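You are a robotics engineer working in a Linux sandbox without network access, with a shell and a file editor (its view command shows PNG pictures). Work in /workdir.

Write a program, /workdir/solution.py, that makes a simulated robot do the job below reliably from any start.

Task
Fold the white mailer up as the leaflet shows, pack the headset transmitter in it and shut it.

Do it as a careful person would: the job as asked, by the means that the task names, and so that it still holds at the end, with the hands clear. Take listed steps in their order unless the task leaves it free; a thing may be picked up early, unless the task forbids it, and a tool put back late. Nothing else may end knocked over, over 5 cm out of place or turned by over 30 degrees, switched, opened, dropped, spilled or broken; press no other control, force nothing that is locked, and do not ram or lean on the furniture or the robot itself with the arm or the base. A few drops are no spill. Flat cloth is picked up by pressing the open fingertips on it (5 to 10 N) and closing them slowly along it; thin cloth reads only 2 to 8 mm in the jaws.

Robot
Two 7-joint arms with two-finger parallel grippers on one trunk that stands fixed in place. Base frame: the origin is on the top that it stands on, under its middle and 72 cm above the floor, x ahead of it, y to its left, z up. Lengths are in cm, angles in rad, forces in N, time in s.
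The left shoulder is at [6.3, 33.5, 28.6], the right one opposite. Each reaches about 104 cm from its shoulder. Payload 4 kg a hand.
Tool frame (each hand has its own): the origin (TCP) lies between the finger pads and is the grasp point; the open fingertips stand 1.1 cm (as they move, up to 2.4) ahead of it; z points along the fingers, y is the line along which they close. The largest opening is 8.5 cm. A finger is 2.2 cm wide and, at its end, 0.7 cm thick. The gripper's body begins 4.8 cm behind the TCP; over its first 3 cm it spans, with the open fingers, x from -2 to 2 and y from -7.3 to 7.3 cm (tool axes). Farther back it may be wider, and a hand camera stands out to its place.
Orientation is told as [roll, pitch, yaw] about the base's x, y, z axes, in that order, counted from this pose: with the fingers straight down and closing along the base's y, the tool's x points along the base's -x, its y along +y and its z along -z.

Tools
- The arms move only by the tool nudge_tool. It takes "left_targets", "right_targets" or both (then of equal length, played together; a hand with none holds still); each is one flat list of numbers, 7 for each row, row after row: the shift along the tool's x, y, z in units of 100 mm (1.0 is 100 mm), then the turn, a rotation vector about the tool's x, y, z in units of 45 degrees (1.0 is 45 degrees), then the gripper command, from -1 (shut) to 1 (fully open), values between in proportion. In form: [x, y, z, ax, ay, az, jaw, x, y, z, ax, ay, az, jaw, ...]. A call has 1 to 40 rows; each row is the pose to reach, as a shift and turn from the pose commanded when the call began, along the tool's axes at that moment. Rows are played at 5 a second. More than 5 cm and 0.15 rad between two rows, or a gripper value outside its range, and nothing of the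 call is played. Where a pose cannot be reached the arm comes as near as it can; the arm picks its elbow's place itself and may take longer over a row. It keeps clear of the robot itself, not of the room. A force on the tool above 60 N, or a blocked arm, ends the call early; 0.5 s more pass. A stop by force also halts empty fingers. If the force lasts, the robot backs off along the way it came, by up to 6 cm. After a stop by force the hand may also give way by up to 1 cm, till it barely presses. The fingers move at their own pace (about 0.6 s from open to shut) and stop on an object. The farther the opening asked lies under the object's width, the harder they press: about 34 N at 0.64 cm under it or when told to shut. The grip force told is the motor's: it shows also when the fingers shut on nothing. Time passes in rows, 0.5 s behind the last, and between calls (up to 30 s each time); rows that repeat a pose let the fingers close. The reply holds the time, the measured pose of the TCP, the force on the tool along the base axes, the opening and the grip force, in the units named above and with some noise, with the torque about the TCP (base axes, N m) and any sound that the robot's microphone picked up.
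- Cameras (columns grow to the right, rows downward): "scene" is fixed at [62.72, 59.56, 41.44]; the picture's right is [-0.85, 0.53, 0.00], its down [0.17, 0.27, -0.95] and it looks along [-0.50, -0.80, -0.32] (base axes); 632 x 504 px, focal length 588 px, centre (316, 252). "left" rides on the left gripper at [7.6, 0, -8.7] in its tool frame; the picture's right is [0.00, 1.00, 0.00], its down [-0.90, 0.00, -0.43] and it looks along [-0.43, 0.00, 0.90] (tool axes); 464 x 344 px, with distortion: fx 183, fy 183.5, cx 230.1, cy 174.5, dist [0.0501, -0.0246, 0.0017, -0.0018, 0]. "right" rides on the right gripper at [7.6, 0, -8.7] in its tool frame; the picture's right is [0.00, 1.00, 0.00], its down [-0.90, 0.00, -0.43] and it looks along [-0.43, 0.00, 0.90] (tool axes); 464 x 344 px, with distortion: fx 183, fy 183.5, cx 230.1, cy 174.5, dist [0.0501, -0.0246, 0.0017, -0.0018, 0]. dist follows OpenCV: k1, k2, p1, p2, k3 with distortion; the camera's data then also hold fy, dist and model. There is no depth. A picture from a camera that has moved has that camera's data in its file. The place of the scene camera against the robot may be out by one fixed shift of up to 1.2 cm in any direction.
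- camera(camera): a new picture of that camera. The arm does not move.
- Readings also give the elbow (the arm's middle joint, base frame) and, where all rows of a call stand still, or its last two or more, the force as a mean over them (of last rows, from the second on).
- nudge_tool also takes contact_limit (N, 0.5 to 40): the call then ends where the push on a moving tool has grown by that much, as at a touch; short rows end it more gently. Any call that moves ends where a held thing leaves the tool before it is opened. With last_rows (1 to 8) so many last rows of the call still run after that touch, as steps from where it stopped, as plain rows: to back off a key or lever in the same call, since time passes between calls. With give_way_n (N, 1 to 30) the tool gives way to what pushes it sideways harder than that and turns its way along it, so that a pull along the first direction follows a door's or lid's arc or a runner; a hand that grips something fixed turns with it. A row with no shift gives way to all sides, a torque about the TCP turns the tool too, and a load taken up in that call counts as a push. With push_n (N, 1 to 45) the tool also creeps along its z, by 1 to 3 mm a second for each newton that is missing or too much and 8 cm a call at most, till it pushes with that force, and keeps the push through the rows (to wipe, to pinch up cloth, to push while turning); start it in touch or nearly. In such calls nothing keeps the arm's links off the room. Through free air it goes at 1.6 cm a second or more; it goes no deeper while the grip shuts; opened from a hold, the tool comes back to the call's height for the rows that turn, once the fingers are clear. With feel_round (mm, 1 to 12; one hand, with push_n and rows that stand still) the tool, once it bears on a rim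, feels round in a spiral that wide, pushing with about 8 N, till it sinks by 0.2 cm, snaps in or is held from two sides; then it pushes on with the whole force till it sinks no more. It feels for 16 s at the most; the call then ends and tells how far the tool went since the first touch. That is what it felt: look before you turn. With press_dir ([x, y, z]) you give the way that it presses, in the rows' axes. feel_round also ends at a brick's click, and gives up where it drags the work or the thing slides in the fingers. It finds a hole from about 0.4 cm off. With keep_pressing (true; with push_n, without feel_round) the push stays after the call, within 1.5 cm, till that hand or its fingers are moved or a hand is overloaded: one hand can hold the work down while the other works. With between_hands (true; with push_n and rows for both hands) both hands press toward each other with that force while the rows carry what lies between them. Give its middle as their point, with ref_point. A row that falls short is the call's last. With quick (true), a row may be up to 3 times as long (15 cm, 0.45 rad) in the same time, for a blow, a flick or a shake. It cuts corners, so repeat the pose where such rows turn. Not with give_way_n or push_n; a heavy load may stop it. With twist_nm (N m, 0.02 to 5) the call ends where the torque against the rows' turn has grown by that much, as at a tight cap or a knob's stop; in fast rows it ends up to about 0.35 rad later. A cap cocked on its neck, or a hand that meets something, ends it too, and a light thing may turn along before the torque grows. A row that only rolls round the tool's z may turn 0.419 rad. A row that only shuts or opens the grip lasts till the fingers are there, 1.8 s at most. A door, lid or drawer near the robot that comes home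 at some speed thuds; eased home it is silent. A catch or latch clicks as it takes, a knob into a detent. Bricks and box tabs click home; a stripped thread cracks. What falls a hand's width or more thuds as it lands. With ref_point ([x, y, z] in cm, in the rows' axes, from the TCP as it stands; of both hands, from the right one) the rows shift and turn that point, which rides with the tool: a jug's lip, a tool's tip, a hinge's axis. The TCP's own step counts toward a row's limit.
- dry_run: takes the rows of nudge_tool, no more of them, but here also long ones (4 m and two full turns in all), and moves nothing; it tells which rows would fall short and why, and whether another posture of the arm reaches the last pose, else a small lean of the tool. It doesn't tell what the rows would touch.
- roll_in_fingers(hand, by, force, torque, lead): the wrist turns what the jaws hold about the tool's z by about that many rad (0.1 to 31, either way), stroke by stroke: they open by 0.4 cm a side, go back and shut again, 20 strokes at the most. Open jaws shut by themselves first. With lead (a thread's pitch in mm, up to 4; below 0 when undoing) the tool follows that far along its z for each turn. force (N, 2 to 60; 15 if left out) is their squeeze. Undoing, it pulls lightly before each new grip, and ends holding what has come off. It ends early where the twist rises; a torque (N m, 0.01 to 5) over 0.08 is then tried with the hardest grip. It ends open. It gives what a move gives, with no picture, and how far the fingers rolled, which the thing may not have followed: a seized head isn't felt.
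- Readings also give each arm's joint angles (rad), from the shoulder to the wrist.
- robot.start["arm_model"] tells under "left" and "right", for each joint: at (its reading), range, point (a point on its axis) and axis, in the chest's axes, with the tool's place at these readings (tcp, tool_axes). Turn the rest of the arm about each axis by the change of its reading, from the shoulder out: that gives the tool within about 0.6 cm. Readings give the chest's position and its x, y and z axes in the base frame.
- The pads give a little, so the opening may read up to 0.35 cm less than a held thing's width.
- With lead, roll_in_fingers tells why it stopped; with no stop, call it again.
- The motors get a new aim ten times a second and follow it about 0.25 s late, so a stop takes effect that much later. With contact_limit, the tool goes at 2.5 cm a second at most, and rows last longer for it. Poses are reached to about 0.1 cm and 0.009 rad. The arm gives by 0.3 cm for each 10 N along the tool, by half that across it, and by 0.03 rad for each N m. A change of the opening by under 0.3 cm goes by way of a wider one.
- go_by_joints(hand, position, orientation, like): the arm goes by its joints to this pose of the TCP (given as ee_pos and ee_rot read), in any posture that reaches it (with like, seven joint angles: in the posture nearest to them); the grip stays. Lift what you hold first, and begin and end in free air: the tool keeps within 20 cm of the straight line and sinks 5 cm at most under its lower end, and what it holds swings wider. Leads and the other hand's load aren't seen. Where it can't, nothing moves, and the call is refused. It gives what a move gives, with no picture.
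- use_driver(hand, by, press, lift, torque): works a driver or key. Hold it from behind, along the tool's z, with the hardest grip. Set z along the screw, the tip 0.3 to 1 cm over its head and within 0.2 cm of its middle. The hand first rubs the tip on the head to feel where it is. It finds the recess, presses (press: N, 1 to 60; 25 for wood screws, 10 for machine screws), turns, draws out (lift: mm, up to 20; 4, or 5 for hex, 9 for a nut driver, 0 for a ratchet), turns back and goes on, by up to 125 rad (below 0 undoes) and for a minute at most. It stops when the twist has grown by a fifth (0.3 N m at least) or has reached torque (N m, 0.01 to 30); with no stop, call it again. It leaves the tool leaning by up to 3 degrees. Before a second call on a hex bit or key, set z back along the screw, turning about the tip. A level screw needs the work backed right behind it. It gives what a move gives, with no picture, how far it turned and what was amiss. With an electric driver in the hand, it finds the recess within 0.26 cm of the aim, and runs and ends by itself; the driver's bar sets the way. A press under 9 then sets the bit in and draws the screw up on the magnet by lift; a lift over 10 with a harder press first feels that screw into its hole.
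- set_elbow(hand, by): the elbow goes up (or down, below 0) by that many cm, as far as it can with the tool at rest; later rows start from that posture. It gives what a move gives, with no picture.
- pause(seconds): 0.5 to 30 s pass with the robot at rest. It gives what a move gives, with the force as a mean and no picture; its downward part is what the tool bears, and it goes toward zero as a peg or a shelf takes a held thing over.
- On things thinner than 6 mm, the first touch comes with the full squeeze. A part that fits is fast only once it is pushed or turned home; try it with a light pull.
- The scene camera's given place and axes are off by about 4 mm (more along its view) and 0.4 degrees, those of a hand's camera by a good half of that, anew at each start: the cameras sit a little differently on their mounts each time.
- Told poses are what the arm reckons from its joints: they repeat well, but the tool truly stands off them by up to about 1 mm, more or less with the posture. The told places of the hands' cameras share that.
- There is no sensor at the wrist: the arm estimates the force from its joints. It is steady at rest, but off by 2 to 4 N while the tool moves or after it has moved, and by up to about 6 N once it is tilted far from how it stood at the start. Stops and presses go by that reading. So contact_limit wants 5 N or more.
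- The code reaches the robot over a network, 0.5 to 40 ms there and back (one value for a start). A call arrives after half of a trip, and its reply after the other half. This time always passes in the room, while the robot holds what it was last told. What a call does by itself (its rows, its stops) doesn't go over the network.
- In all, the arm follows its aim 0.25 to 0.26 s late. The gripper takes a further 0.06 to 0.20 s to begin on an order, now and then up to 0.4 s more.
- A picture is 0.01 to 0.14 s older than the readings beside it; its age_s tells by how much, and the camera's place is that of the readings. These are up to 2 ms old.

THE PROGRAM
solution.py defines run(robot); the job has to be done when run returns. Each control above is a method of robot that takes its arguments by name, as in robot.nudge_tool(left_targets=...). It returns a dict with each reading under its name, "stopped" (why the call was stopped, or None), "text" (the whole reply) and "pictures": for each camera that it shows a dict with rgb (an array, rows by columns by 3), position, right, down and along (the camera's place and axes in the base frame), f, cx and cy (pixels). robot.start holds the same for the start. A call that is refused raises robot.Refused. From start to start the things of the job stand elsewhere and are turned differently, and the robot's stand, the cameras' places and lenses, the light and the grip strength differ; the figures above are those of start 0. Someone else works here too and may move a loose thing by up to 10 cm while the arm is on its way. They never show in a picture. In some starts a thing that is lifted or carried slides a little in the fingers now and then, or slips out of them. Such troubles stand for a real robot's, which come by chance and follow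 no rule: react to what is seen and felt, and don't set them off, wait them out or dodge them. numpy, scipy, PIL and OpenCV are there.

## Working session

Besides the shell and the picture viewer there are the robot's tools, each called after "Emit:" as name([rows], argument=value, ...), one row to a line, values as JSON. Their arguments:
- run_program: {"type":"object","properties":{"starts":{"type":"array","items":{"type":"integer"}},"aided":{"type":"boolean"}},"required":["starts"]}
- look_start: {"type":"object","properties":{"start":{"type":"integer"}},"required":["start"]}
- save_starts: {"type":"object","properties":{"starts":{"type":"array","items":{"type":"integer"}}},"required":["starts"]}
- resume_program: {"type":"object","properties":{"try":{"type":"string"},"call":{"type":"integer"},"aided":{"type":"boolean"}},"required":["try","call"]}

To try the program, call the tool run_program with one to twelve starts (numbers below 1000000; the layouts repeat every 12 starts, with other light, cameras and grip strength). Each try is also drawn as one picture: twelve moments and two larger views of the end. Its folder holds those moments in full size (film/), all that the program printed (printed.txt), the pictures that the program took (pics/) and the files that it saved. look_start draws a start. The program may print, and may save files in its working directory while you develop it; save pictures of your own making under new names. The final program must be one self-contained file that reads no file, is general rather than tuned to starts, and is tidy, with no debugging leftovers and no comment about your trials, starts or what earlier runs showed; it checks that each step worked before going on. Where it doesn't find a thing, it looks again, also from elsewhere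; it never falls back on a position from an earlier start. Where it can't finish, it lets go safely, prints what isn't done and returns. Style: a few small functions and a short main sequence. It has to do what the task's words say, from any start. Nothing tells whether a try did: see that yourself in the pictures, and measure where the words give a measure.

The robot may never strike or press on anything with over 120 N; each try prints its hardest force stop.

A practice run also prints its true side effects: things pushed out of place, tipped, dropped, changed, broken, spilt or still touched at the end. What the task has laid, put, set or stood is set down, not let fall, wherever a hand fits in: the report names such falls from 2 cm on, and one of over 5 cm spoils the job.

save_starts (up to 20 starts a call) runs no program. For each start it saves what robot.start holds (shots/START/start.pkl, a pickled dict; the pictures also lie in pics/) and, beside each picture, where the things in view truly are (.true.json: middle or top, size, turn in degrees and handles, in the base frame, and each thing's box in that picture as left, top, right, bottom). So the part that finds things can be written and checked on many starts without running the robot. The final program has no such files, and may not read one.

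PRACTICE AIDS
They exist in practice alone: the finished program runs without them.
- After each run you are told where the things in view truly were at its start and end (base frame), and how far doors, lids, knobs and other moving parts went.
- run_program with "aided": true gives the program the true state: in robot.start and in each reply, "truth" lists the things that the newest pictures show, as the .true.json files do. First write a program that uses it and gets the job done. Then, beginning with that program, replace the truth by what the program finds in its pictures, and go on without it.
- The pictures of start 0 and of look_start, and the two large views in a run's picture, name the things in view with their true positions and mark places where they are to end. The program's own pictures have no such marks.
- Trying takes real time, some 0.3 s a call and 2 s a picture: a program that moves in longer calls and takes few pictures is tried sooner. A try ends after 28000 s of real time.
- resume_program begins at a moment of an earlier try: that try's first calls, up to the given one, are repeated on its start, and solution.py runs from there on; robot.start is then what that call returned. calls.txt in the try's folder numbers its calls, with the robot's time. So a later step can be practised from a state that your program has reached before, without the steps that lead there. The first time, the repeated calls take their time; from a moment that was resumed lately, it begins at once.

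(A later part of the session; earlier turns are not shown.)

View /tmp/m0.png

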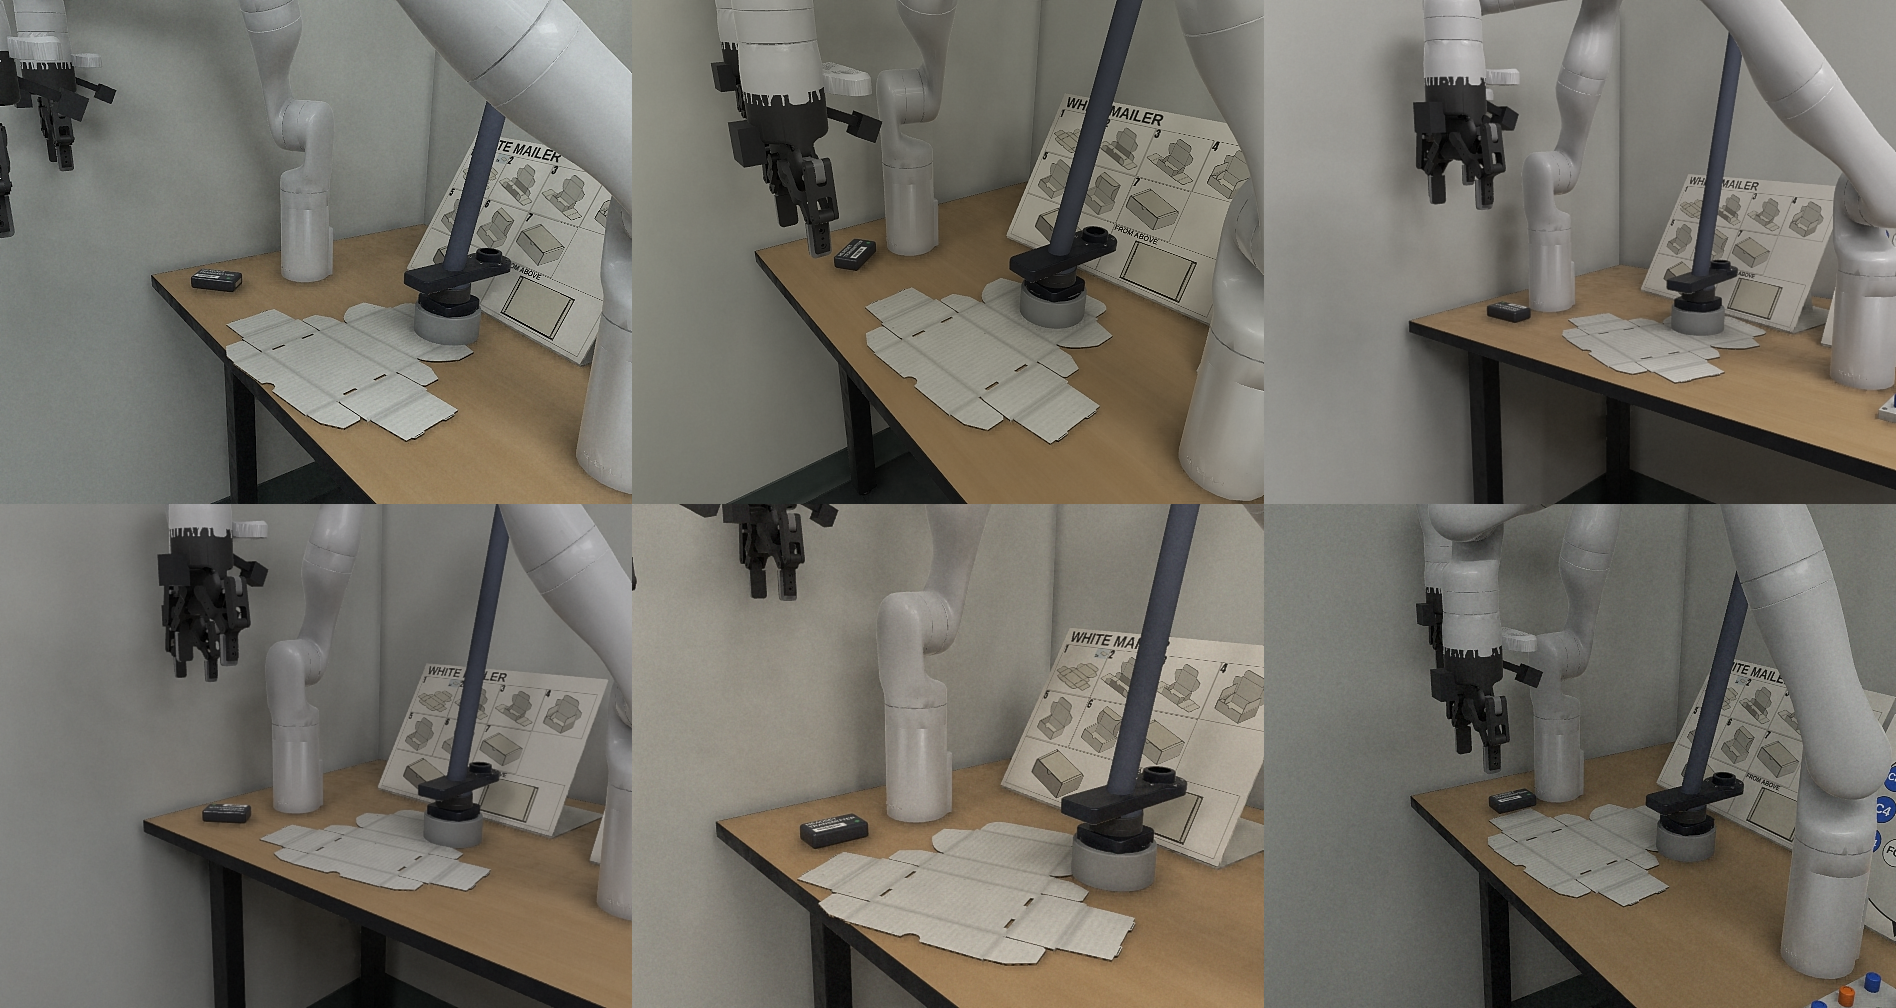

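View /tmp/m1.png

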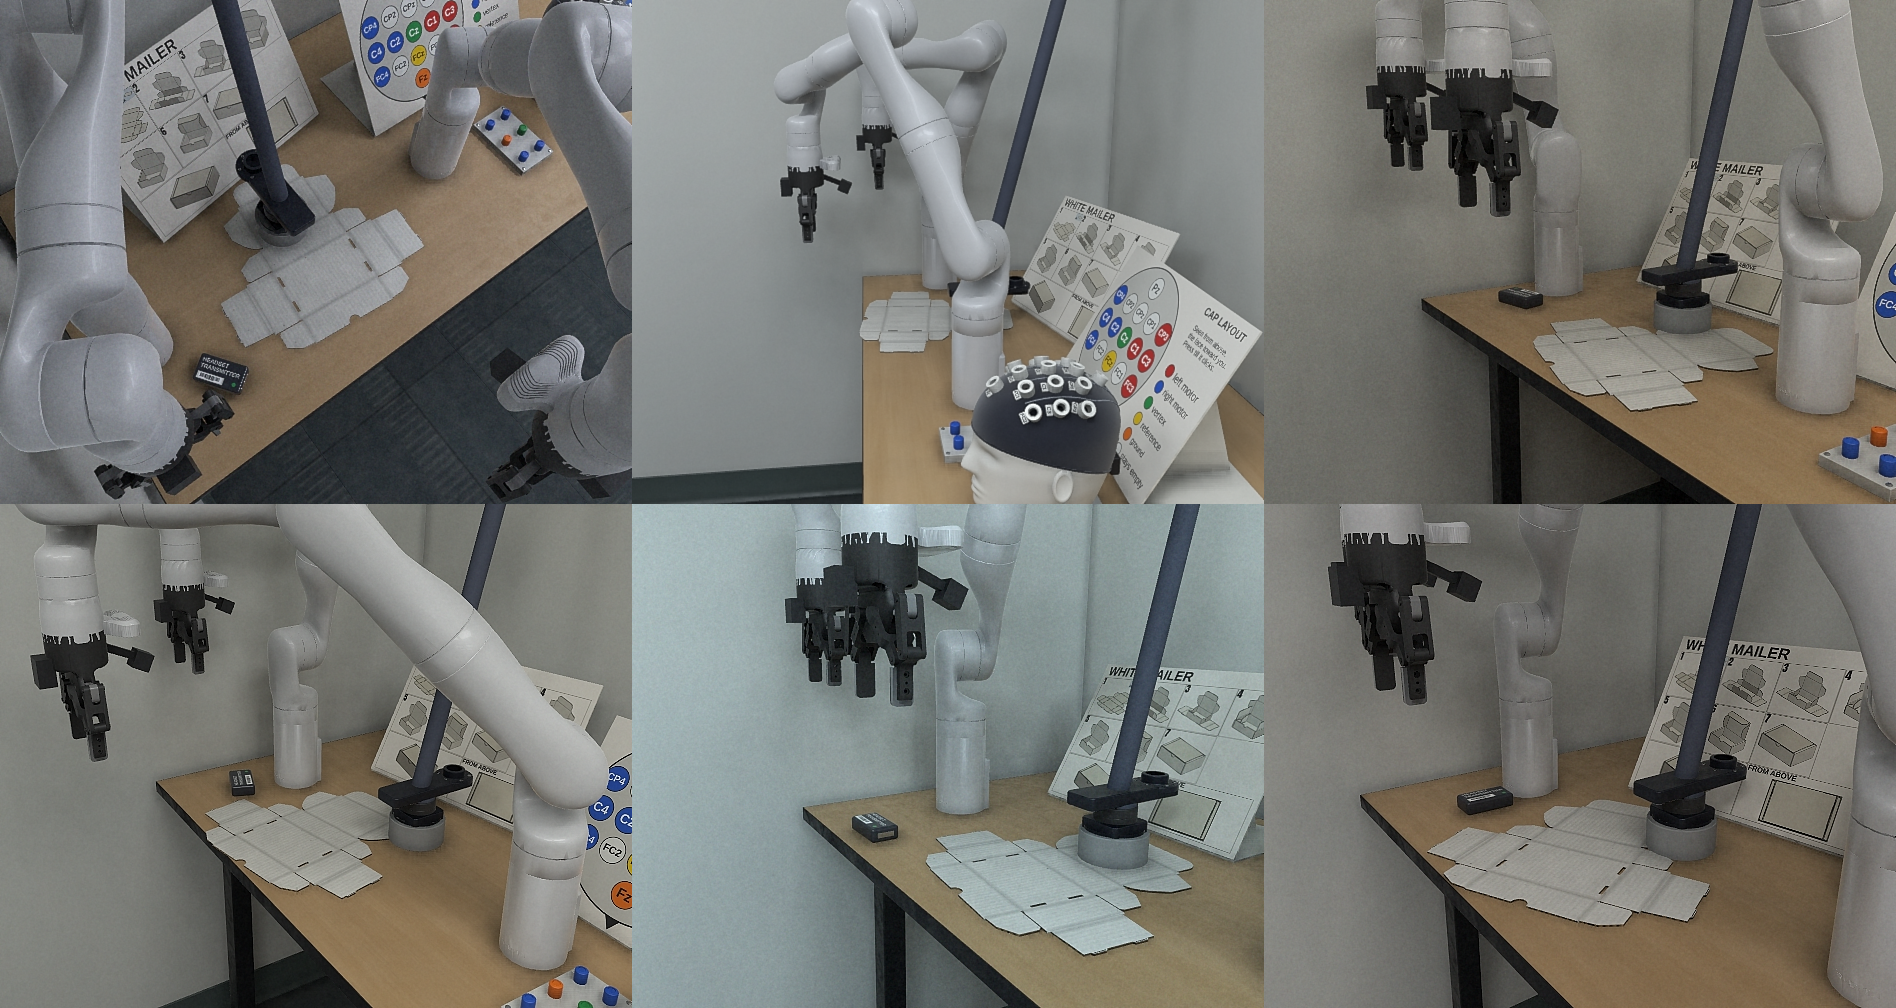

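```bash
cd /workdir; python3 -c "
from PIL import Image
a=Image.open('shots/4/pics/000_scene.png').crop((360,115,632,365)).resize((952,875),Image.LANCZOS)
b=Image.open('shots/1/pics/000_scene.png').crop((365,85,632,335)).resize((934,875),Image.LANCZOS)
W=Image.new('RGB',(1886,875));W.paste(a,(0,0));W.paste(b,(952,0));W.save('/tmp/a.png')
"; pip list 2>/dev/null | head -40
```

```text
(no output)
```

View /tmp/a.png

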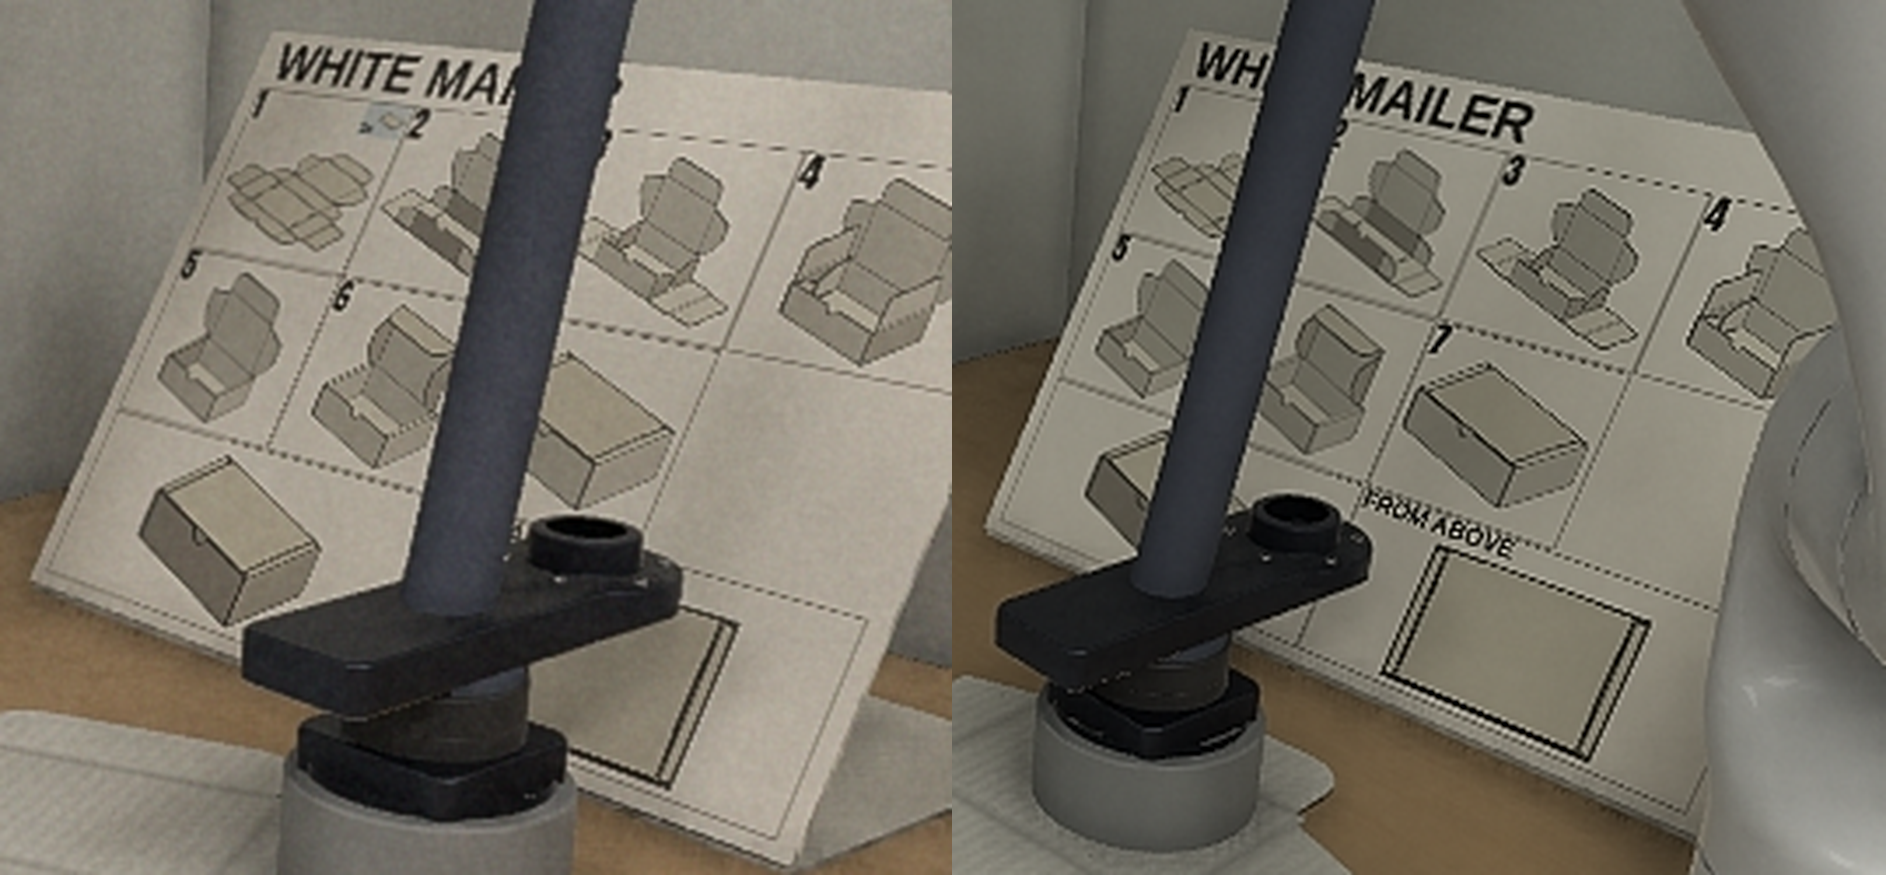

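```bash
mkdir -p /workdir/dev; cd /workdir; cat > dev/base.py <<'EOF'
import numpy as np, cv2, json, os, time
from scipy.spatial.transform import Rotation as Rot, Slerp
np.set_printoptions(precision=2, suppress=True, linewidth=160)
R0 = np.diag([-1., 1., -1.])
def rpy2R(r): return Rot.from_euler('xyz', r).as_matrix() @ R0
def R2rpy(R): return Rot.from_matrix(R @ R0).as_euler('xyz')
def rx(a): return Rot.from_euler('x', a, degrees=True).as_matrix()
def ry(a): return Rot.from_euler('y', a, degrees=True).as_matrix()
def rz(a): return Rot.from_euler('z', a, degrees=True).as_matrix()
class Bot:
    def __init__(s, robot):
        s.r = robot; s.last = robot.start; s.cmd = {}; s.jaw = {}
        for h in ('left', 'right'):
            s.cmd[h] = s.meas(h); s.jaw[h] = min(1, s.last[h + '_finger_gap'] / 4.25 - 1)
    def meas(s, h): return np.array(s.last[h + '_ee_pos'], float), rpy2R(s.last[h + '_ee_rot'])
    def force(s, h): return np.array(s.last[h + '_contact_force'])
    def path(s, h, way, step, turn):
        p, R = s.cmd[h]; j = s.jaw[h]; out = []
        for w in way:
            q = p if w[0] is None else np.array(w[0], float); Q = R if w[1] is None else w[1]
            k = w[2] if len(w) > 2 and w[2] is not None else j
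            rv = Rot.from_matrix(R.T @ Q).as_rotvec()
            n = max(1, int(np.ceil(max(np.linalg.norm(q - p) / step, np.linalg.norm(rv) / turn) - 1e-6)))
            for i in range(1, n + 1):
                out.append((p + (q - p) * i / n, R @ Rot.from_rotvec(rv * i / n).as_matrix(), k))
            p, R, j = q, Q, k
        return out
    def rows(s, h, poses):
        p, R = s.cmd[h]; out = []
        for q, Q, j in poses:
            out += list(R.T @ (q - p) / 10) + list(Rot.from_matrix(R.T @ Q).as_rotvec() / (np.pi / 4)) + [j]
        return [float(v) for v in out]
    def go(s, step=3.5, turn=0.14, left=None, right=None, **kw):
        paths = {h: s.path(h, w, step, turn) for h, w in (('left', left), ('right', right)) if w}
        n = max(len(v) for v in paths.values())
        for v in paths.values(): v += [v[-1]] * (n - len(v))
        for i in range(0, n, 40):
            s.last = s.r.nudge_tool(**{h + '_targets': s.rows(h, v[i:i + 40]) for h, v in paths.items()}, **kw)
            for h, v in paths.items():
                e = v[i:i + 40][-1]; s.cmd[h] = e[:2]; s.jaw[h] = e[2]
            if s.last['stopped']:
                print('STOP', s.last['stopped'])
                for h in paths: s.cmd[h] = s.meas(h)
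                return False
        return True
    def show(s, tag='', hands=('left', 'right')):
        for h in hands:
            p, R = s.meas(h)
            print(tag, h, 't', s.last['time'], 'p', p, 'err', p - s.cmd[h][0], 'rerr %.3f' % Rot.from_matrix(R.T @ s.cmd[h][1]).magnitude(), 'F', s.force(h), 'gap', s.last[h + '_finger_gap'], 'q', np.array(s.last[h + '_joint angles']))
    def pic(s, c):
        r = s.r.camera(camera=c); s.last = r
        return r['pictures'][c]
EOF
cat > dev/e1.py <<'EOF'
def run(robot):
    b = Bot(robot)
    print(os.getcwd(), os.listdir('.'), os.path.exists('/workdir/dev'))
    print([m for m in dir(robot) if not m.startswith('_')])
    t0=time.time()
    b.go(left=[([40, 20, 30], R0)], right=[([35, -20, 30], rz(90) @ R0)])
    print(time.time()-t0); print(b.last['text']); print(b.last['pictures'].keys(), b.last.keys())
    b.show()
    b.go(right=[([22, -8, 22], rz(90) @ rx(0) @ ry(25) @ R0)])
    b.show()
    t0=time.time()
    b.pic('right'); print(time.time()-t0)
    print(b.last['text'])
    print(json.dumps(b.last.get('truth')))
    b.pic('scene')
    b.go(right=[([22, -8, 12], rz(90) @ rx(0) @ ry(25) @ R0)])
    b.pic('right')
    b.go(right=[([22, -8, 22], rz(90) @ rx(0) @ ry(25) @ R0)])
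    b.go(right=[([12, -12, 22], rz(170) @ ry(-30) @ R0)])
    b.show()
    b.pic('right')
    b.pic('scene')
EOF
cat dev/base.py dev/e1.py > solution.py
```

```text
(no output)
```

Emit:
run_program(starts=[0], aided=true)

```text
start 0: the program ran to its end; ended at 10 s after 10 calls; force stops 0; side effects: none; picture: runs/002_start0/film.png
truly, at the start (base frame, cm): white mailer middle [21.2, -1.5, 0.2], turned 98.0 degrees; headset transmitter middle [23.2, -35.9, 1.2], turned 133.0 degrees; white mailer inside top [20.9, -1.5, 0.3], turned 98.0 degrees; white mailer left front ear middle [30.3, -10.6, 0.2], turned to -0.0 degrees (shut 90.0, open 0.0); white mailer front wall middle [28.9, -0.4, 0.2], turned to 0.0 degrees (shut 90.0, open 0.0); white mailer left inner wall middle [23.6, -17.9, 0.2], turned to 0.0 degrees (shut 90.0, open 0.0); white mailer right front ear middle [27.4, 9.8, 0.2], turned to -0.0 degrees (shut 90.0, open 0.0); white mailer left wall top middle [23.2, -15.1, 0.2], turned to 0.0 degrees (shut 90.0, open 0.0)
truly, at the end (base frame, cm): white mailer middle [21.2, -1.5, 0.2], turned 98.0 degrees; headset transmitter middle [23.2, -35.9, 1.2], turned 133.0 degrees; white mailer inside top [20.9, -1.5, 0.3], turned 98.0 degrees; white mailer left back ear middle [15.1, -12.7, 0.2], turned to 0.0 degrees (shut 90.0, open 0.0); white mailer left lid wing middle [7.1, -12.6, 0.2], turned to 0.0 degrees (shut 90.0, open 0.0); white mailer back wall middle [13.5, -2.6, 0.2], turned to -0.0 degrees (shut 90.0, open 0.0); white mailer lid middle [6.0, -3.6, 0.2], turned to -0.0 degrees (shut 90.0, open 0.0); white mailer left outer wall middle [22.8, -12.3, 0.2], turned to -0.0 degrees (shut 90.0, open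 0.0); white mailer left wall top middle [23.2, -15.1, 0.2], turned to 0.0 degrees (shut 90.0, open 0.0); white mailer left inner wall middle [23.6, -17.9, 0.2], turned to 0.0 degrees (shut 90.0, open 0.0); white mailer tuck flap middle [-1.2, -4.6, 0.2], turned to -0.0 degrees (shut 90.0, open 0.0); white mailer left front ear middle [30.3, -10.6, 0.2], turned to -0.0 degrees (shut 90.0, open 0.0); white mailer right lid wing middle [4.6, 5.3, 0.2], turned to 0.0 degrees (shut 90.0, open 0.0); white mailer right back ear middle [12.2, 7.6, 0.2], turned to 0.0 degrees (shut 90.0, open 0.0); white mailer front wall middle [28.9, -0.4, 0.2], turned to 0.0 degrees (shut 90.0, open 0.0); white mailer right outer wall middle [19.7, 9.3, 0.2], turned to -0.0 degrees (shut 90.0, open 0.0)
truly, parts that move: white mailer left front ear turns from 90 (shut) to 0 (open) degrees: -0 at the start, -0 to -0 on the way, -0 at the end; white mailer front wall turns from 90 (shut) to 0 (open) degrees: 0 at the start, 0 to 0 on the way, 0 at the end; white mailer left inner wall turns from 90 (shut) to 0 (open) degrees: 0 at the start, 0 to 0 on the way, 0 at the end; white mailer right front ear turns from 90 (shut) to 0 (open) degrees: -0 at the start, -0 to -0 on the way, -0 at the end; white mailer left wall top turns from 90 (shut) to 0 (open) degrees: 0 at the start, 0 to 0 on the way, 0 at the end; white mailer left outer wall turns from 90 (shut) to 0 (open) degrees: -0 at the start, -0 to -0 on the way, -0 at the end; white mailer left back ear turns from 90 (shut) to 0 (open) degrees: 0 at the start, 0 to 0 on the way, 0 at the end; white mailer right inner wall turns from 90 (shut) to 0 (open) degrees: 0 at the start, 0 to 0 on the way, 0 at the end
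"shut_open": [90.0, 0.0]}, {"name": "white mailer left back ear", "centre": [15.1, -12.7, 0.2], "handles": [[15.7, -14.4, 0.2]], "moves": "turns", "axis": [-0.99, -0.14, 0.0], "pivot": [14.6, -10.5, 0.2], "now": 0.0, "shut_open": [90.0, 0.0]}, {"name": "white mailer left front ear", "centre": [30.3, -10.6, 0.2], "handles": [[30.1, -12.4, 0.2]], "moves": "turns", "axis": [-0.99, -0.14, 0.0], "pivot": [30.2, -8.3, 0.2], "now": -0.0, "shut_open": [90.0, 0.0]}, {"name": "white mailer left inner wall", "centre": [23.6, -17.9, 0.2], "handles": [[23.8, -19.6, 0.2]], "moves": "turns", "axis": [-0.99, -0.14, 0.0], "pivot": [23.2, -15.4, 0.2], "now": 0.0, "shut_open": [90.0, 0.0]}, {"name": "white mailer back wall", "centre": [13.5, -2.6, 0.2], "moves": "turns", "axis": [-0.14, 0.99, 0.0], "pivot": [16.0, -2.2, 0.2], "now": -0.0, "shut_open": [90.0, 0.0]}, {"name": "white mailer front wall", "centre": [28.9, -0.4, 0.2], "moves": "turns", "axis": [0.14, -0.99, 0.0], "pivot": [26.4, -0.7, 0.2], "now": 0.0, "shut_open": [90.0, 0.0]}, {"name": "white mailer left lid wing", "centre": [7.1, -12.6, 0.2], "handles": [[6.2, -14.3, 0.2]], "moves": "turns", "axis": [-0.99, -0.14, 0.0], "pivot": [7.1, -10.7, 0.2], "now": 0.0, "shut_open": [90.0, 0.0]}, {"name": "white mailer lid", "centre": [6.0, -3.6, 0.2], "moves": "turns", "axis": [-0.14, 0.99, 0.0], "pivot": [11.0, -2.9, 0.2], "now": -0.0, "shut_open": [90.0, 0.0]}, {"name": "white mailer right outer wall", "centre": [19.7, 9.3, 0.2], "moves": "turns", "axis": [0.99, 0.14, 0.0], "pivot": [20.1, 6.8, 0.2], "now": -0.0, "shut_open": [90.0, 0.0]}, {"name": "white mailer right back ear", "centre": [12.2, 7.6, 0.2], "handles": [[12.4, 9.4, 0.2]], "moves": "turns", "axis": [0.99, 0.14, 0.0], "pivot": [12.3, 5.3, 0.2], "now": 0.0, "shut_open": [90.0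, 0.0]}, {"name": "white mailer right front ear", "centre": [27.4, 9.8, 0.2], "handles": [[26.8, 11.5, 0.2]], "moves": "turns", "axis": [0.99, 0.14, 0.0], "pivot": [27.9, 7.5, 0.2], "now": -0.0, "shut_open": [90.0, 0.0]}, {"name": "white mailer right wall top", "centre": [19.3, 12.2, 0.2], "moves": "turns", "axis": [0.99, 0.14, 0.0], "pivot": [19.4, 11.8, 0.2], "now": 0.0, "shut_open": [90.0, 0.0]}]
 left t 10.1 p [39.99 20.   30.02] err [-0.01  0.    0.02] rerr 0.000 F [-0.3  0.1  0.6] gap 8.52 q [ 0.25  0.15 -0.13  1.71  0.02  1.27  2.75]
 right t 10.1 p [ 12.03 -12.02  22.  ] err [ 0.03 -0.02  0.  ] rerr 0.003 F [-1.5  0.3  1. ] gap 8.52 q [ 0.87  0.12  0.19  2.21 -0.44  1.21 -0.62]
```

```bash
cd /workdir/runs/002_start0; ls -R . | head -50; cut -c1-600 printed.txt | head -40; cat calls.txt | cut -c1-200
```

```text
.:
calls.txt
film
film.png
pics
printed.txt
solution.py

./film:
00_0s.png
01_0s.png
02_5s.png
03_5s.png
04_5s.png
05_10s.png
06_10s.png
07_10s.png
08_10s.png
09_10s.png
10_10s.png
11_10s.png

./pics:
000_left.json
000_left.png
000_right.json
000_right.png
000_scene.json
000_scene.png
003_right.json
003_right.png
004_scene.json
004_scene.png
006_right.json
006_right.png
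010_right.json
010_right.png
011_scene.json
011_scene.png
/workdir/runs/002_start0 ['.link', 'solution.py', 'printed.txt', 'pics'] True
['Refused', 'start']
3.3707637786865234
time: 3.0
left_ee_pos: [39.99, 19.99, 30.01]
left_ee_rot: [0.0, 0.0, 0.0]
left_contact_force: [-1.1, -0.9, -0.8]
left_wrist_torque: [0.18, -0.22, 0.11]
left_finger_gap: 8.52
left_gripper_force: 0.0
left_joint angles: [0.25, 0.157, -0.133, 1.714, 0.021, 1.274, 2.754]
left_elbow: [12.42, 31.9, 70.21]
right_ee_pos: [34.96, -19.98, 30.05]
right_ee_rot: [-0.004, 0.004, 1.576]
right_contact_force: [0.7, -0.9, -0.9]
right_wrist_torque: [0.24, 0.04, 0.04]
right_finger_gap: 8.52
right_gripper_force: 0.1
right_joint angles: [1.045, 0.031, 0.649, 1.857, -0.016, 1.258, -1.955]
right_elbow: [7.4, -31.91, 70.59]
left joints allow a turn about the tool's z of: [0.349, -5.934]
right joints allow a turn about the tool's z of: [1.047, -4.887]
chest position: [0.01, 0.03, 28.56]
chest axes: [[1.0, 0.0, 0.0], [0.0, 1.0, 0.0], [0.0, 0.0, 1.0]]
dict_keys([]) dict_keys(['stopped', 'text', 'time', 'left_ee_pos', 'left_ee_rot', 'left_contact_force', 'left_wrist_torque', 'left_finger_gap', 'left_gripper_force', 'left_joint angles', 'left_elbow', 'right_ee_pos', 'right_ee_rot', 'right_contact_force', 'right_wrist_torque', 'right_finger_gap', 'right_gripper_force', 'right_joint angles', 'right_elbow', "left joints allow a turn about the tool's z of", "right joints allow a turn about the tool's z of", 'chest position', 'chest axes', 'truth', 'pictures'])
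 left t 3.0 p [39.99 19.99 30.01] err [-0.01 -0.01  0.01] rerr 0.000 F [-1.1 -0.9 -0.8] gap 8.52 q [ 0.25  0.16 -0.13  1.71  0.02  1.27  2.75]
 right t 3.0 p [ 34.96 -19.98  30.05] err [-0.04  0.02  0.05] rerr 0.008 F [ 0.7 -0.9 -0.9] gap 8.52 q [ 1.04  0.03  0.65  1.86 -0.02  1.26 -1.96]
 left t 4.8 p [39.99 20.   30.  ] err [-0.01  0.    0.  ] rerr 0.000 F [ 0.   0.2 -0.9] gap 8.52 q [ 0.25  0.16 -0.13  1.71  0.02  1.27  2.75]
 right t 4.8 p [22.01 -8.   21.94] err [ 0.01  0.   -0.06] rerr 0.006 F [ 1.6 -0.1  2.1] gap 8.52 q [ 1.49  0.39  0.43  1.81  0.06  1.36 -2.65]
0.9742610454559326
taken
[{"name": "white mailer", "centre": [21.2, -1.5, 0.2], "size": [16.6, 10.5, 0.3], "yaw": 98.0, "tilt": 0, "foot_top_z": [0.0, 0.3]}, {"name": "headset transmitter", "centre": [23.2, -35.9, 1.2], "size": [8.5, 4.8, 2.4], "yaw": 133.0, "tilt": 0, "foot_top_z": [0.0, 2.4]}, {"name": "white mailer inside", "top": [20.9, -1.5, 0.3], "size": [12.2, 7.8], "yaw": 98.0}, {"name": "white mailer left outer wall", "centre": [22.8, -12.3, 0.2], "moves": "turns", "axis": [-0.99, -0.14, 0.0], "pivot": [22.4, -9.7, 0.2], "now": -0.0, "shut_open": [90.0, 0.0]}, {"name": "white mailer left wall top", "centre": 
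 left t 10.1 p [39.99 20.   30.02] err [-0.01  0.    0.02] rerr 0.000 F [-0.3  0.1  0.6] gap 8.52 q [ 0.25  0.15 -0.13  1.71  0.02  1.27  2.75]
 right t 10.1 p [ 12.03 -12.02  22.  ] err [ 0.03 -0.02  0.  ] rerr 0.003 F [-1.5  0.3  1. ] gap 8.52 q [ 0.87  0.12  0.19  2.21 -0.44  1.21 -0.62]
1 3.0 s nudge_tool
2 4.8 s nudge_tool
3 4.9 s camera
4 4.9 s camera
5 6.0 s nudge_tool
6 6.0 s camera
7 7.2 s nudge_tool
8 10.1 s nudge_tool
9 10.2 s camera
10 10.2 s camera
```

```bash
cd /workdir; cat > dev/mont.py <<'EOF'
import sys
from PIL import Image, ImageDraw
def mont(files, out, cols=2, scale=1.0, crop=None):
    ims=[Image.open(f).convert('RGB') for f in files]
    if crop: ims=[i.crop(crop) for i in ims]
    ims=[i.resize((int(i.width*scale),int(i.height*scale)),Image.LANCZOS) for i in ims]
    w=max(i.width for i in ims);h=max(i.height for i in ims)
    W=Image.new('RGB',(w*min(cols,len(ims)),h*((len(ims)+cols-1)//cols)))
    for k,i in enumerate(ims):
        ImageDraw.Draw(i).text((3,3),files[k].split('/')[-1][:-4],fill=(255,255,0))
        W.paste(i,((k%cols)*w,(k//cols)*h))
    W.save(out)
if __name__=='__main__':
    import argparse
    a=argparse.ArgumentParser();a.add_argument('f',nargs='+');a.add_argument('-c',type=int,default=2);a.add_argument('-s',type=float,default=1);a.add_argument('-o',default='/tmp/a.png');a.add_argument('-r')
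    a=a.parse_args();mont(a.f,a.o,a.c,a.s,tuple(map(int,a.r.split(','))) if a.r else None)
EOF
cd runs/002_start0/pics; python3 /workdir/dev/mont.py 003_right.png 006_right.png 010_right.png 011_scene.png -s 1.4; cd ..; python3 -c "
import json
L=[l for l in open('printed.txt') if l.startswith('[{')]
for t in json.loads(L[0]): print(t['name'][13:], t.get('centre'),t.get('pivot'),t.get('handles'))
"
```

```text
 [21.2, -1.5, 0.2] None None
mitter [23.2, -35.9, 1.2] None None
inside None None None
left outer wall [22.8, -12.3, 0.2] [22.4, -9.7, 0.2] None
left wall top [23.2, -15.1, 0.2] [23.1, -14.8, 0.2] None
left back ear [15.1, -12.7, 0.2] [14.6, -10.5, 0.2] [[15.7, -14.4, 0.2]]
left front ear [30.3, -10.6, 0.2] [30.2, -8.3, 0.2] [[30.1, -12.4, 0.2]]
left inner wall [23.6, -17.9, 0.2] [23.2, -15.4, 0.2] [[23.8, -19.6, 0.2]]
back wall [13.5, -2.6, 0.2] [16.0, -2.2, 0.2] None
front wall [28.9, -0.4, 0.2] [26.4, -0.7, 0.2] None
left lid wing [7.1, -12.6, 0.2] [7.1, -10.7, 0.2] [[6.2, -14.3, 0.2]]
lid [6.0, -3.6, 0.2] [11.0, -2.9, 0.2] None
right outer wall [19.7, 9.3, 0.2] [20.1, 6.8, 0.2] None
right back ear [12.2, 7.6, 0.2] [12.3, 5.3, 0.2] [[12.4, 9.4, 0.2]]
right front ear [27.4, 9.8, 0.2] [27.9, 7.5, 0.2] [[26.8, 11.5, 0.2]]
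right wall top [19.3, 12.2, 0.2] [19.4, 11.8, 0.2] None
```

View /tmp/a.png

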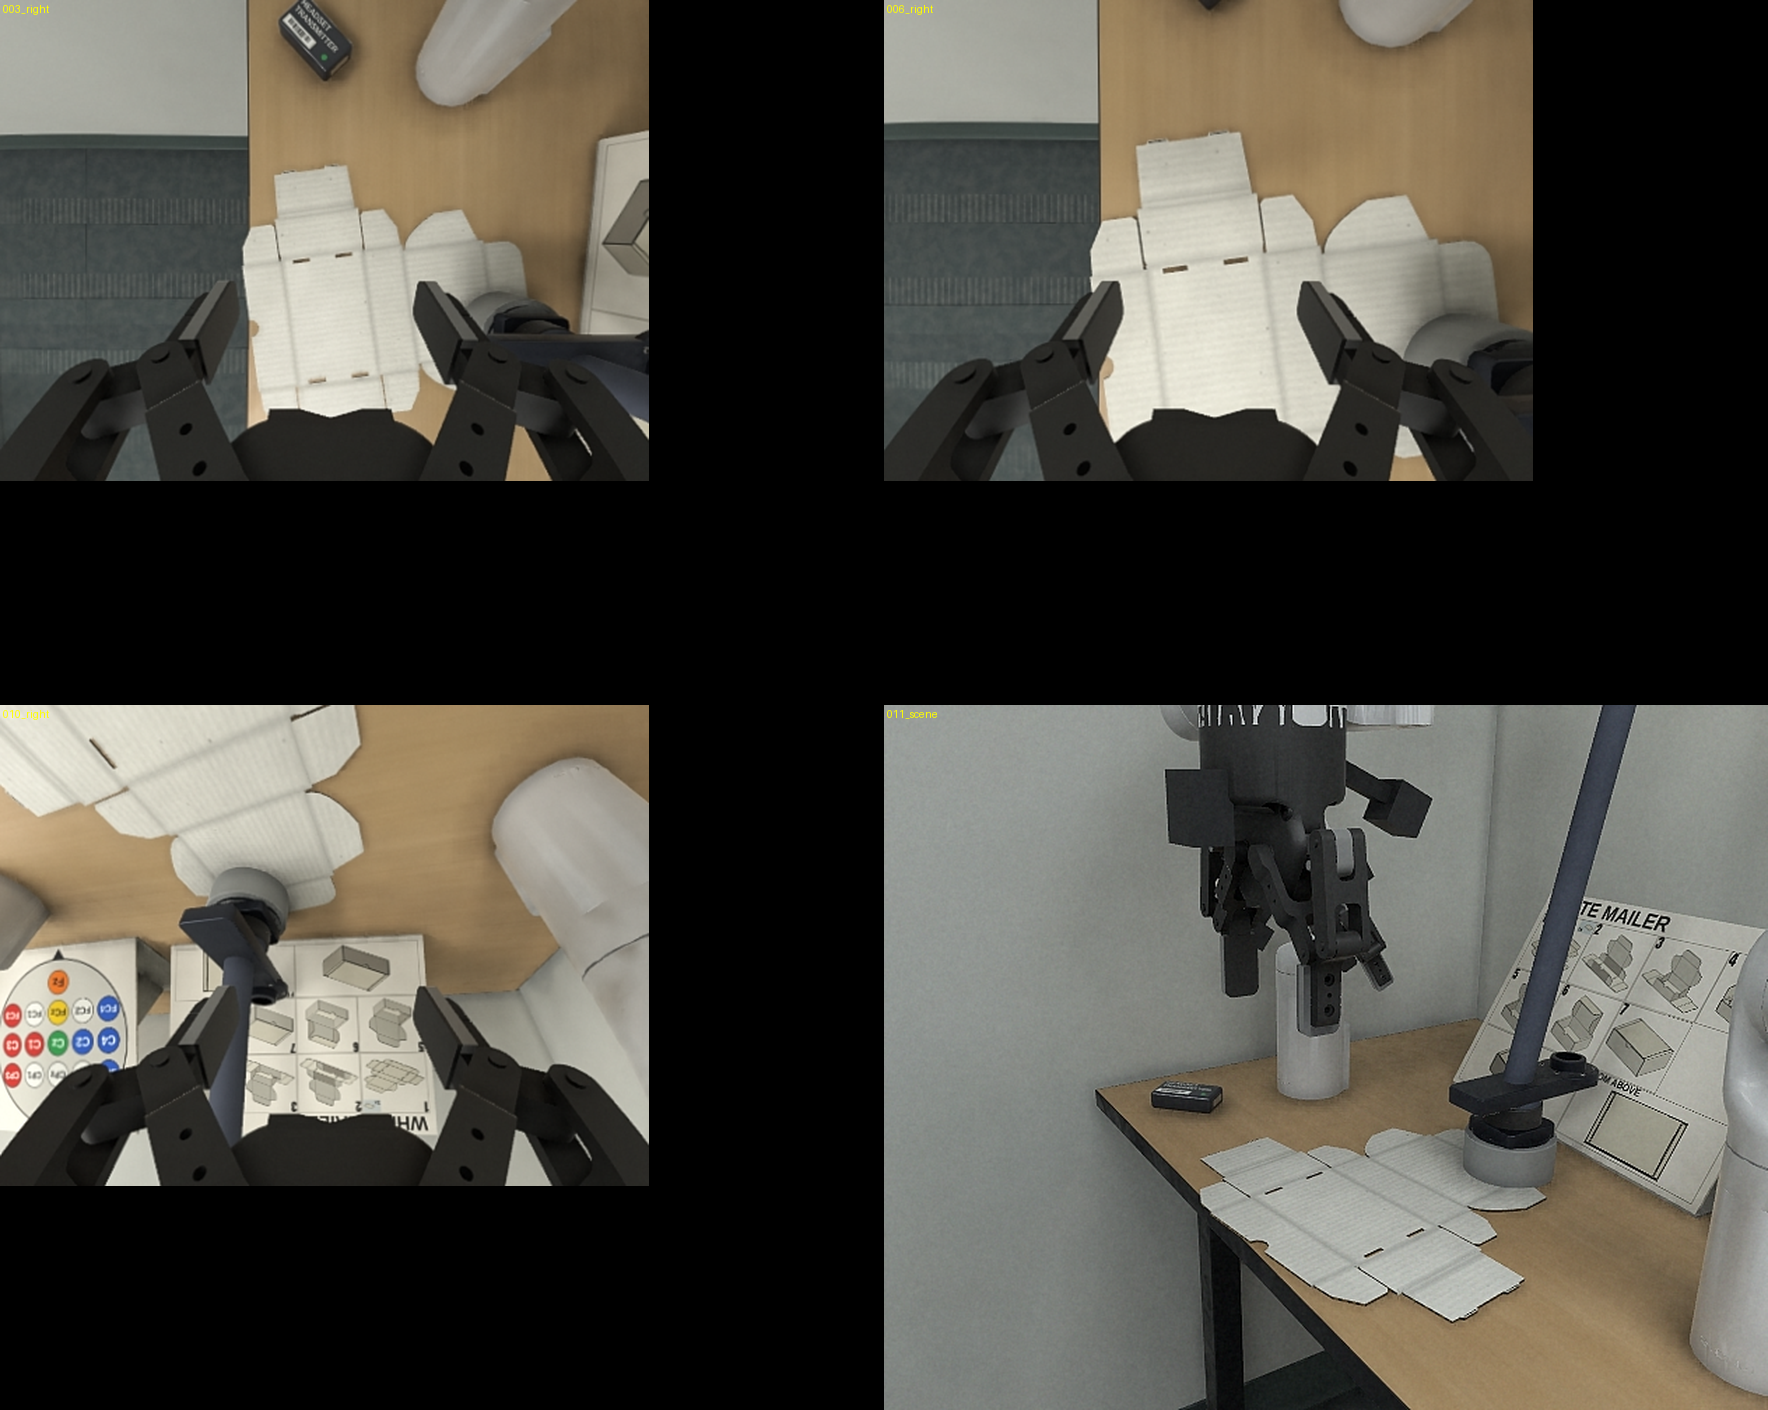

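```bash
cd /workdir; cat > dev/cam.py <<'EOF'
import numpy as np, cv2, json
def load(path):
    c=json.load(open(path[:-4]+'.json')); c['rgb']=cv2.imread(path)[:,:,::-1].copy(); return c
def project(c,P):
    d=np.asarray(P,float)-np.array(c['position'])
    z=d@np.array(c['along']); x=d@np.array(c['right'])/z; y=d@np.array(c['down'])/z
    if c.get('dist') is not None:
        k1,k2,p1,p2,k3=c['dist']; r=x*x+y*y; r=np.minimum(r,4); g=1+k1*r+k2*r*r+k3*r**3
        x,y=x*g+2*p1*x*y+p2*(r+2*x*x), y*g+p1*(r+2*y*y)+2*p2*x*y
    return np.stack([c['cx']+c['f']*x, c['cy']+c.get('fy',c['f'])*y],-1)
def ortho(c,o,eu,ev,ur,vr,res):
    u=np.arange(ur[0],ur[1],res); v=np.arange(vr[0],vr[1],res)
    P=np.array(o)+u[None,:,None]*np.array(eu)+v[:,None,None]*np.array(ev)
    m=project(c,P).astype(np.float32)
    return cv2.remap(c['rgb'],m[...,0],m[...,1],cv2.INTER_CUBIC)
EOF
python3 -c "
import sys; sys.path.insert(0,'dev')
from cam import *
c=load('runs/002_start0/pics/006_right.png')
a=np.radians(8.05); eu=np.array([np.cos(a),np.sin(a),0]); ev=np.array([-np.sin(a),np.cos(a),0])
res=0.025
im=ortho(c,[21.2,-1.5,.3],eu,ev,(-27,13),(-21,2),res)
for u in range(-27,13):
    x=int((u+27)/res); cv2.line(im,(x,0),(x,12),(255,0,0)); cv2.putText(im,str(u),(x-8,24),0,0.35,(0,0,255))
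    for v in range(-21,2):
        cv2.circle(im,(x,int((v+21)/res)),1,(255,0,0),-1)
for v in range(-21,2):
    y=int((v+21)/res); cv2.putText(im,str(v),(0,y+4),0,0.35,(255,255,255))
cv2.imwrite('/tmp/a.png',im[:,:,::-1])
"
```

```text
(no output)
```

View /tmp/a.png

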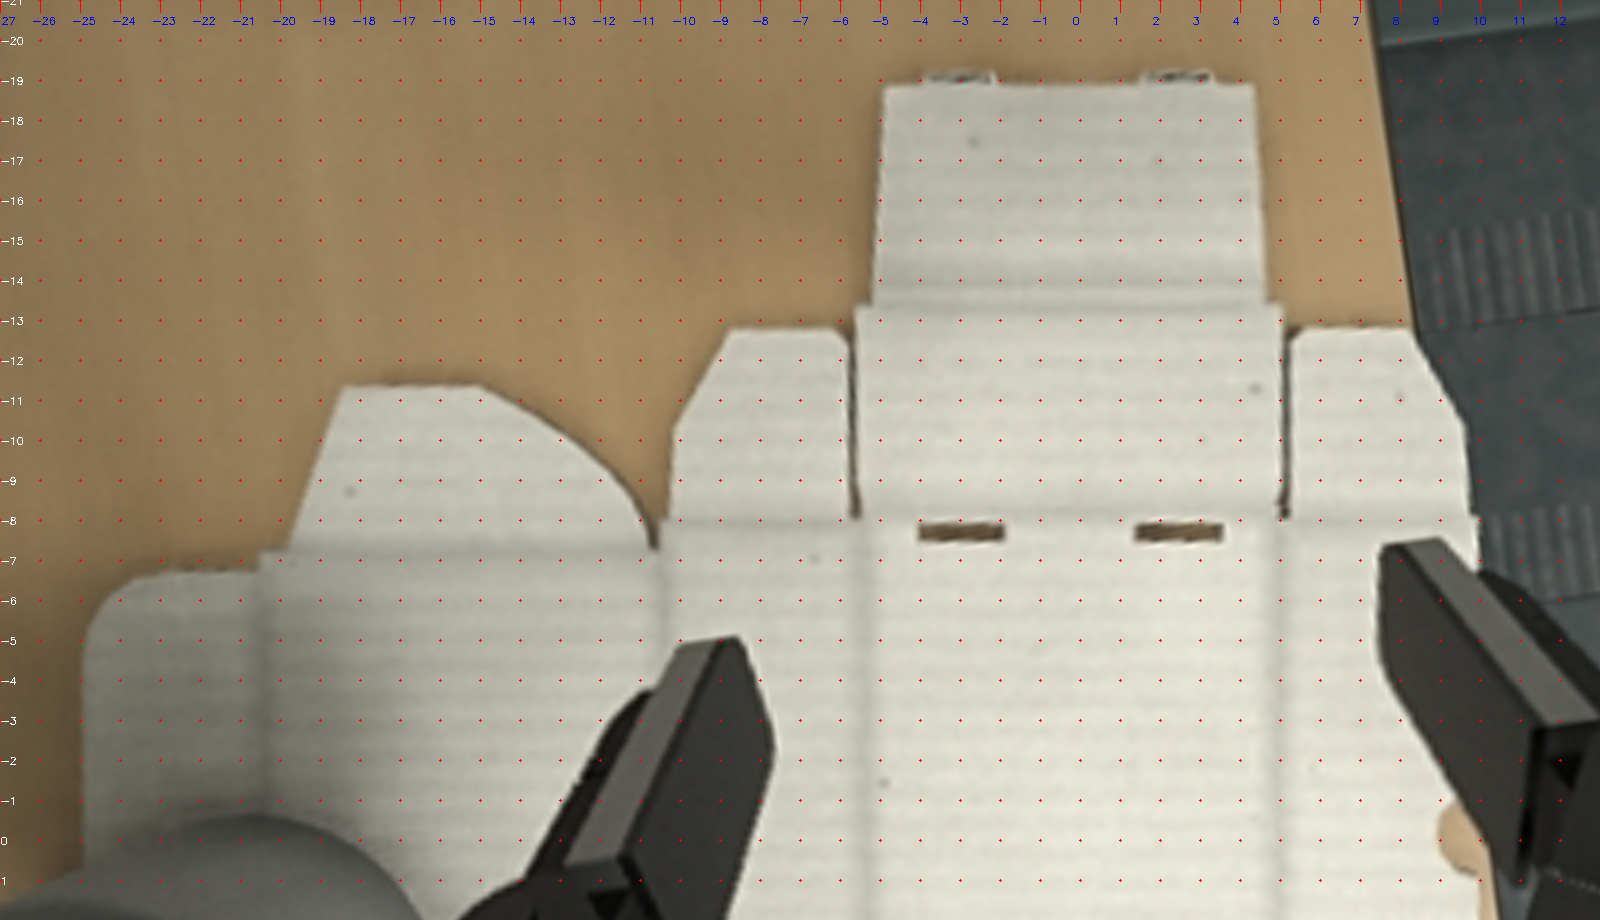

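```bash
cd /workdir; cat >> dev/base.py <<'EOF'
    def truth(s, tag='', cam=None):
        if cam: s.pic(cam)
        T = s.last.get('truth') or []
        out = []
        for t in T:
            n = t['name'].replace('white mailer', '').strip()
            if 'now' in t: out.append('%s=%.0f' % (''.join(w[0] for w in n.split()).upper() if ' ' in n else n, t['now']))
            elif n == '': out.insert(0, 'M %s yaw %s tilt %s' % (t['centre'], t['yaw'], t['tilt']))
            elif 'trans' in n: out.append('T %s %s' % (t['centre'], t['yaw']))
        print(tag, '|', ' '.join(out[:1] + sorted(out[1:])))
def orient(z, y):
    z = np.array(z, float); z /= np.linalg.norm(z); y = np.array(y, float); y -= z * (y @ z); y /= np.linalg.norm(y)
    return np.stack([np.cross(y, z), y, z], 1)
def tipat(p, R, ahead=2.4, y=0, x=0):
    return np.array(p, float) - R @ np.array([x, y, ahead])
EOF
cat > dev/e2.py <<'EOF'
def run(robot):
    b = Bot(robot)
    R = rz(8) @ R0
    b.go(left=[([30, 0, 20], R), ([21.2, -1.5, 3], R)], right=[([45, -25, 20], rz(90) @ R0)])
    b.show('above', ['left'])
    for z in (1.8, 1.6, 1.5, 1.4, 1.3, 1.2, 1.1):
        b.go(left=[([21.2, -1.5, z], R)] * 4)
        b.show('z%.1f' % z, ['left'])
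    b.truth('pressed', 'scene')
    b.go(step=1, turn=.03, left=[([26.3, -10, 1.1], R0)])
    b.show('dragged', ['left'])
    b.truth('dragged', 'scene')
    b.go(left=[([26.3, -10, 5], R0, -1), ([26.3, -10, 5], R0), ([26.3, -10, 5], R0)])
    b.go(right=[(tipat([42, -10, 8], orient([-1, 0, -.3], [0, 1, 0])), orient([-1, 0, -.3], [0, 1, 0]))])
    b.show()
    b.truth('look', 'right')
    b.truth('look', 'scene')
    r = robot.dry_run(left_targets=[0, 0, -1, 0, 0, 0, 1, 20, 0, 0, 0, 0, 0, 1])
    print(r['text'], r.keys())
EOF
cat dev/base.py dev/e2.py > solution.py
```

```text
(no output)
```

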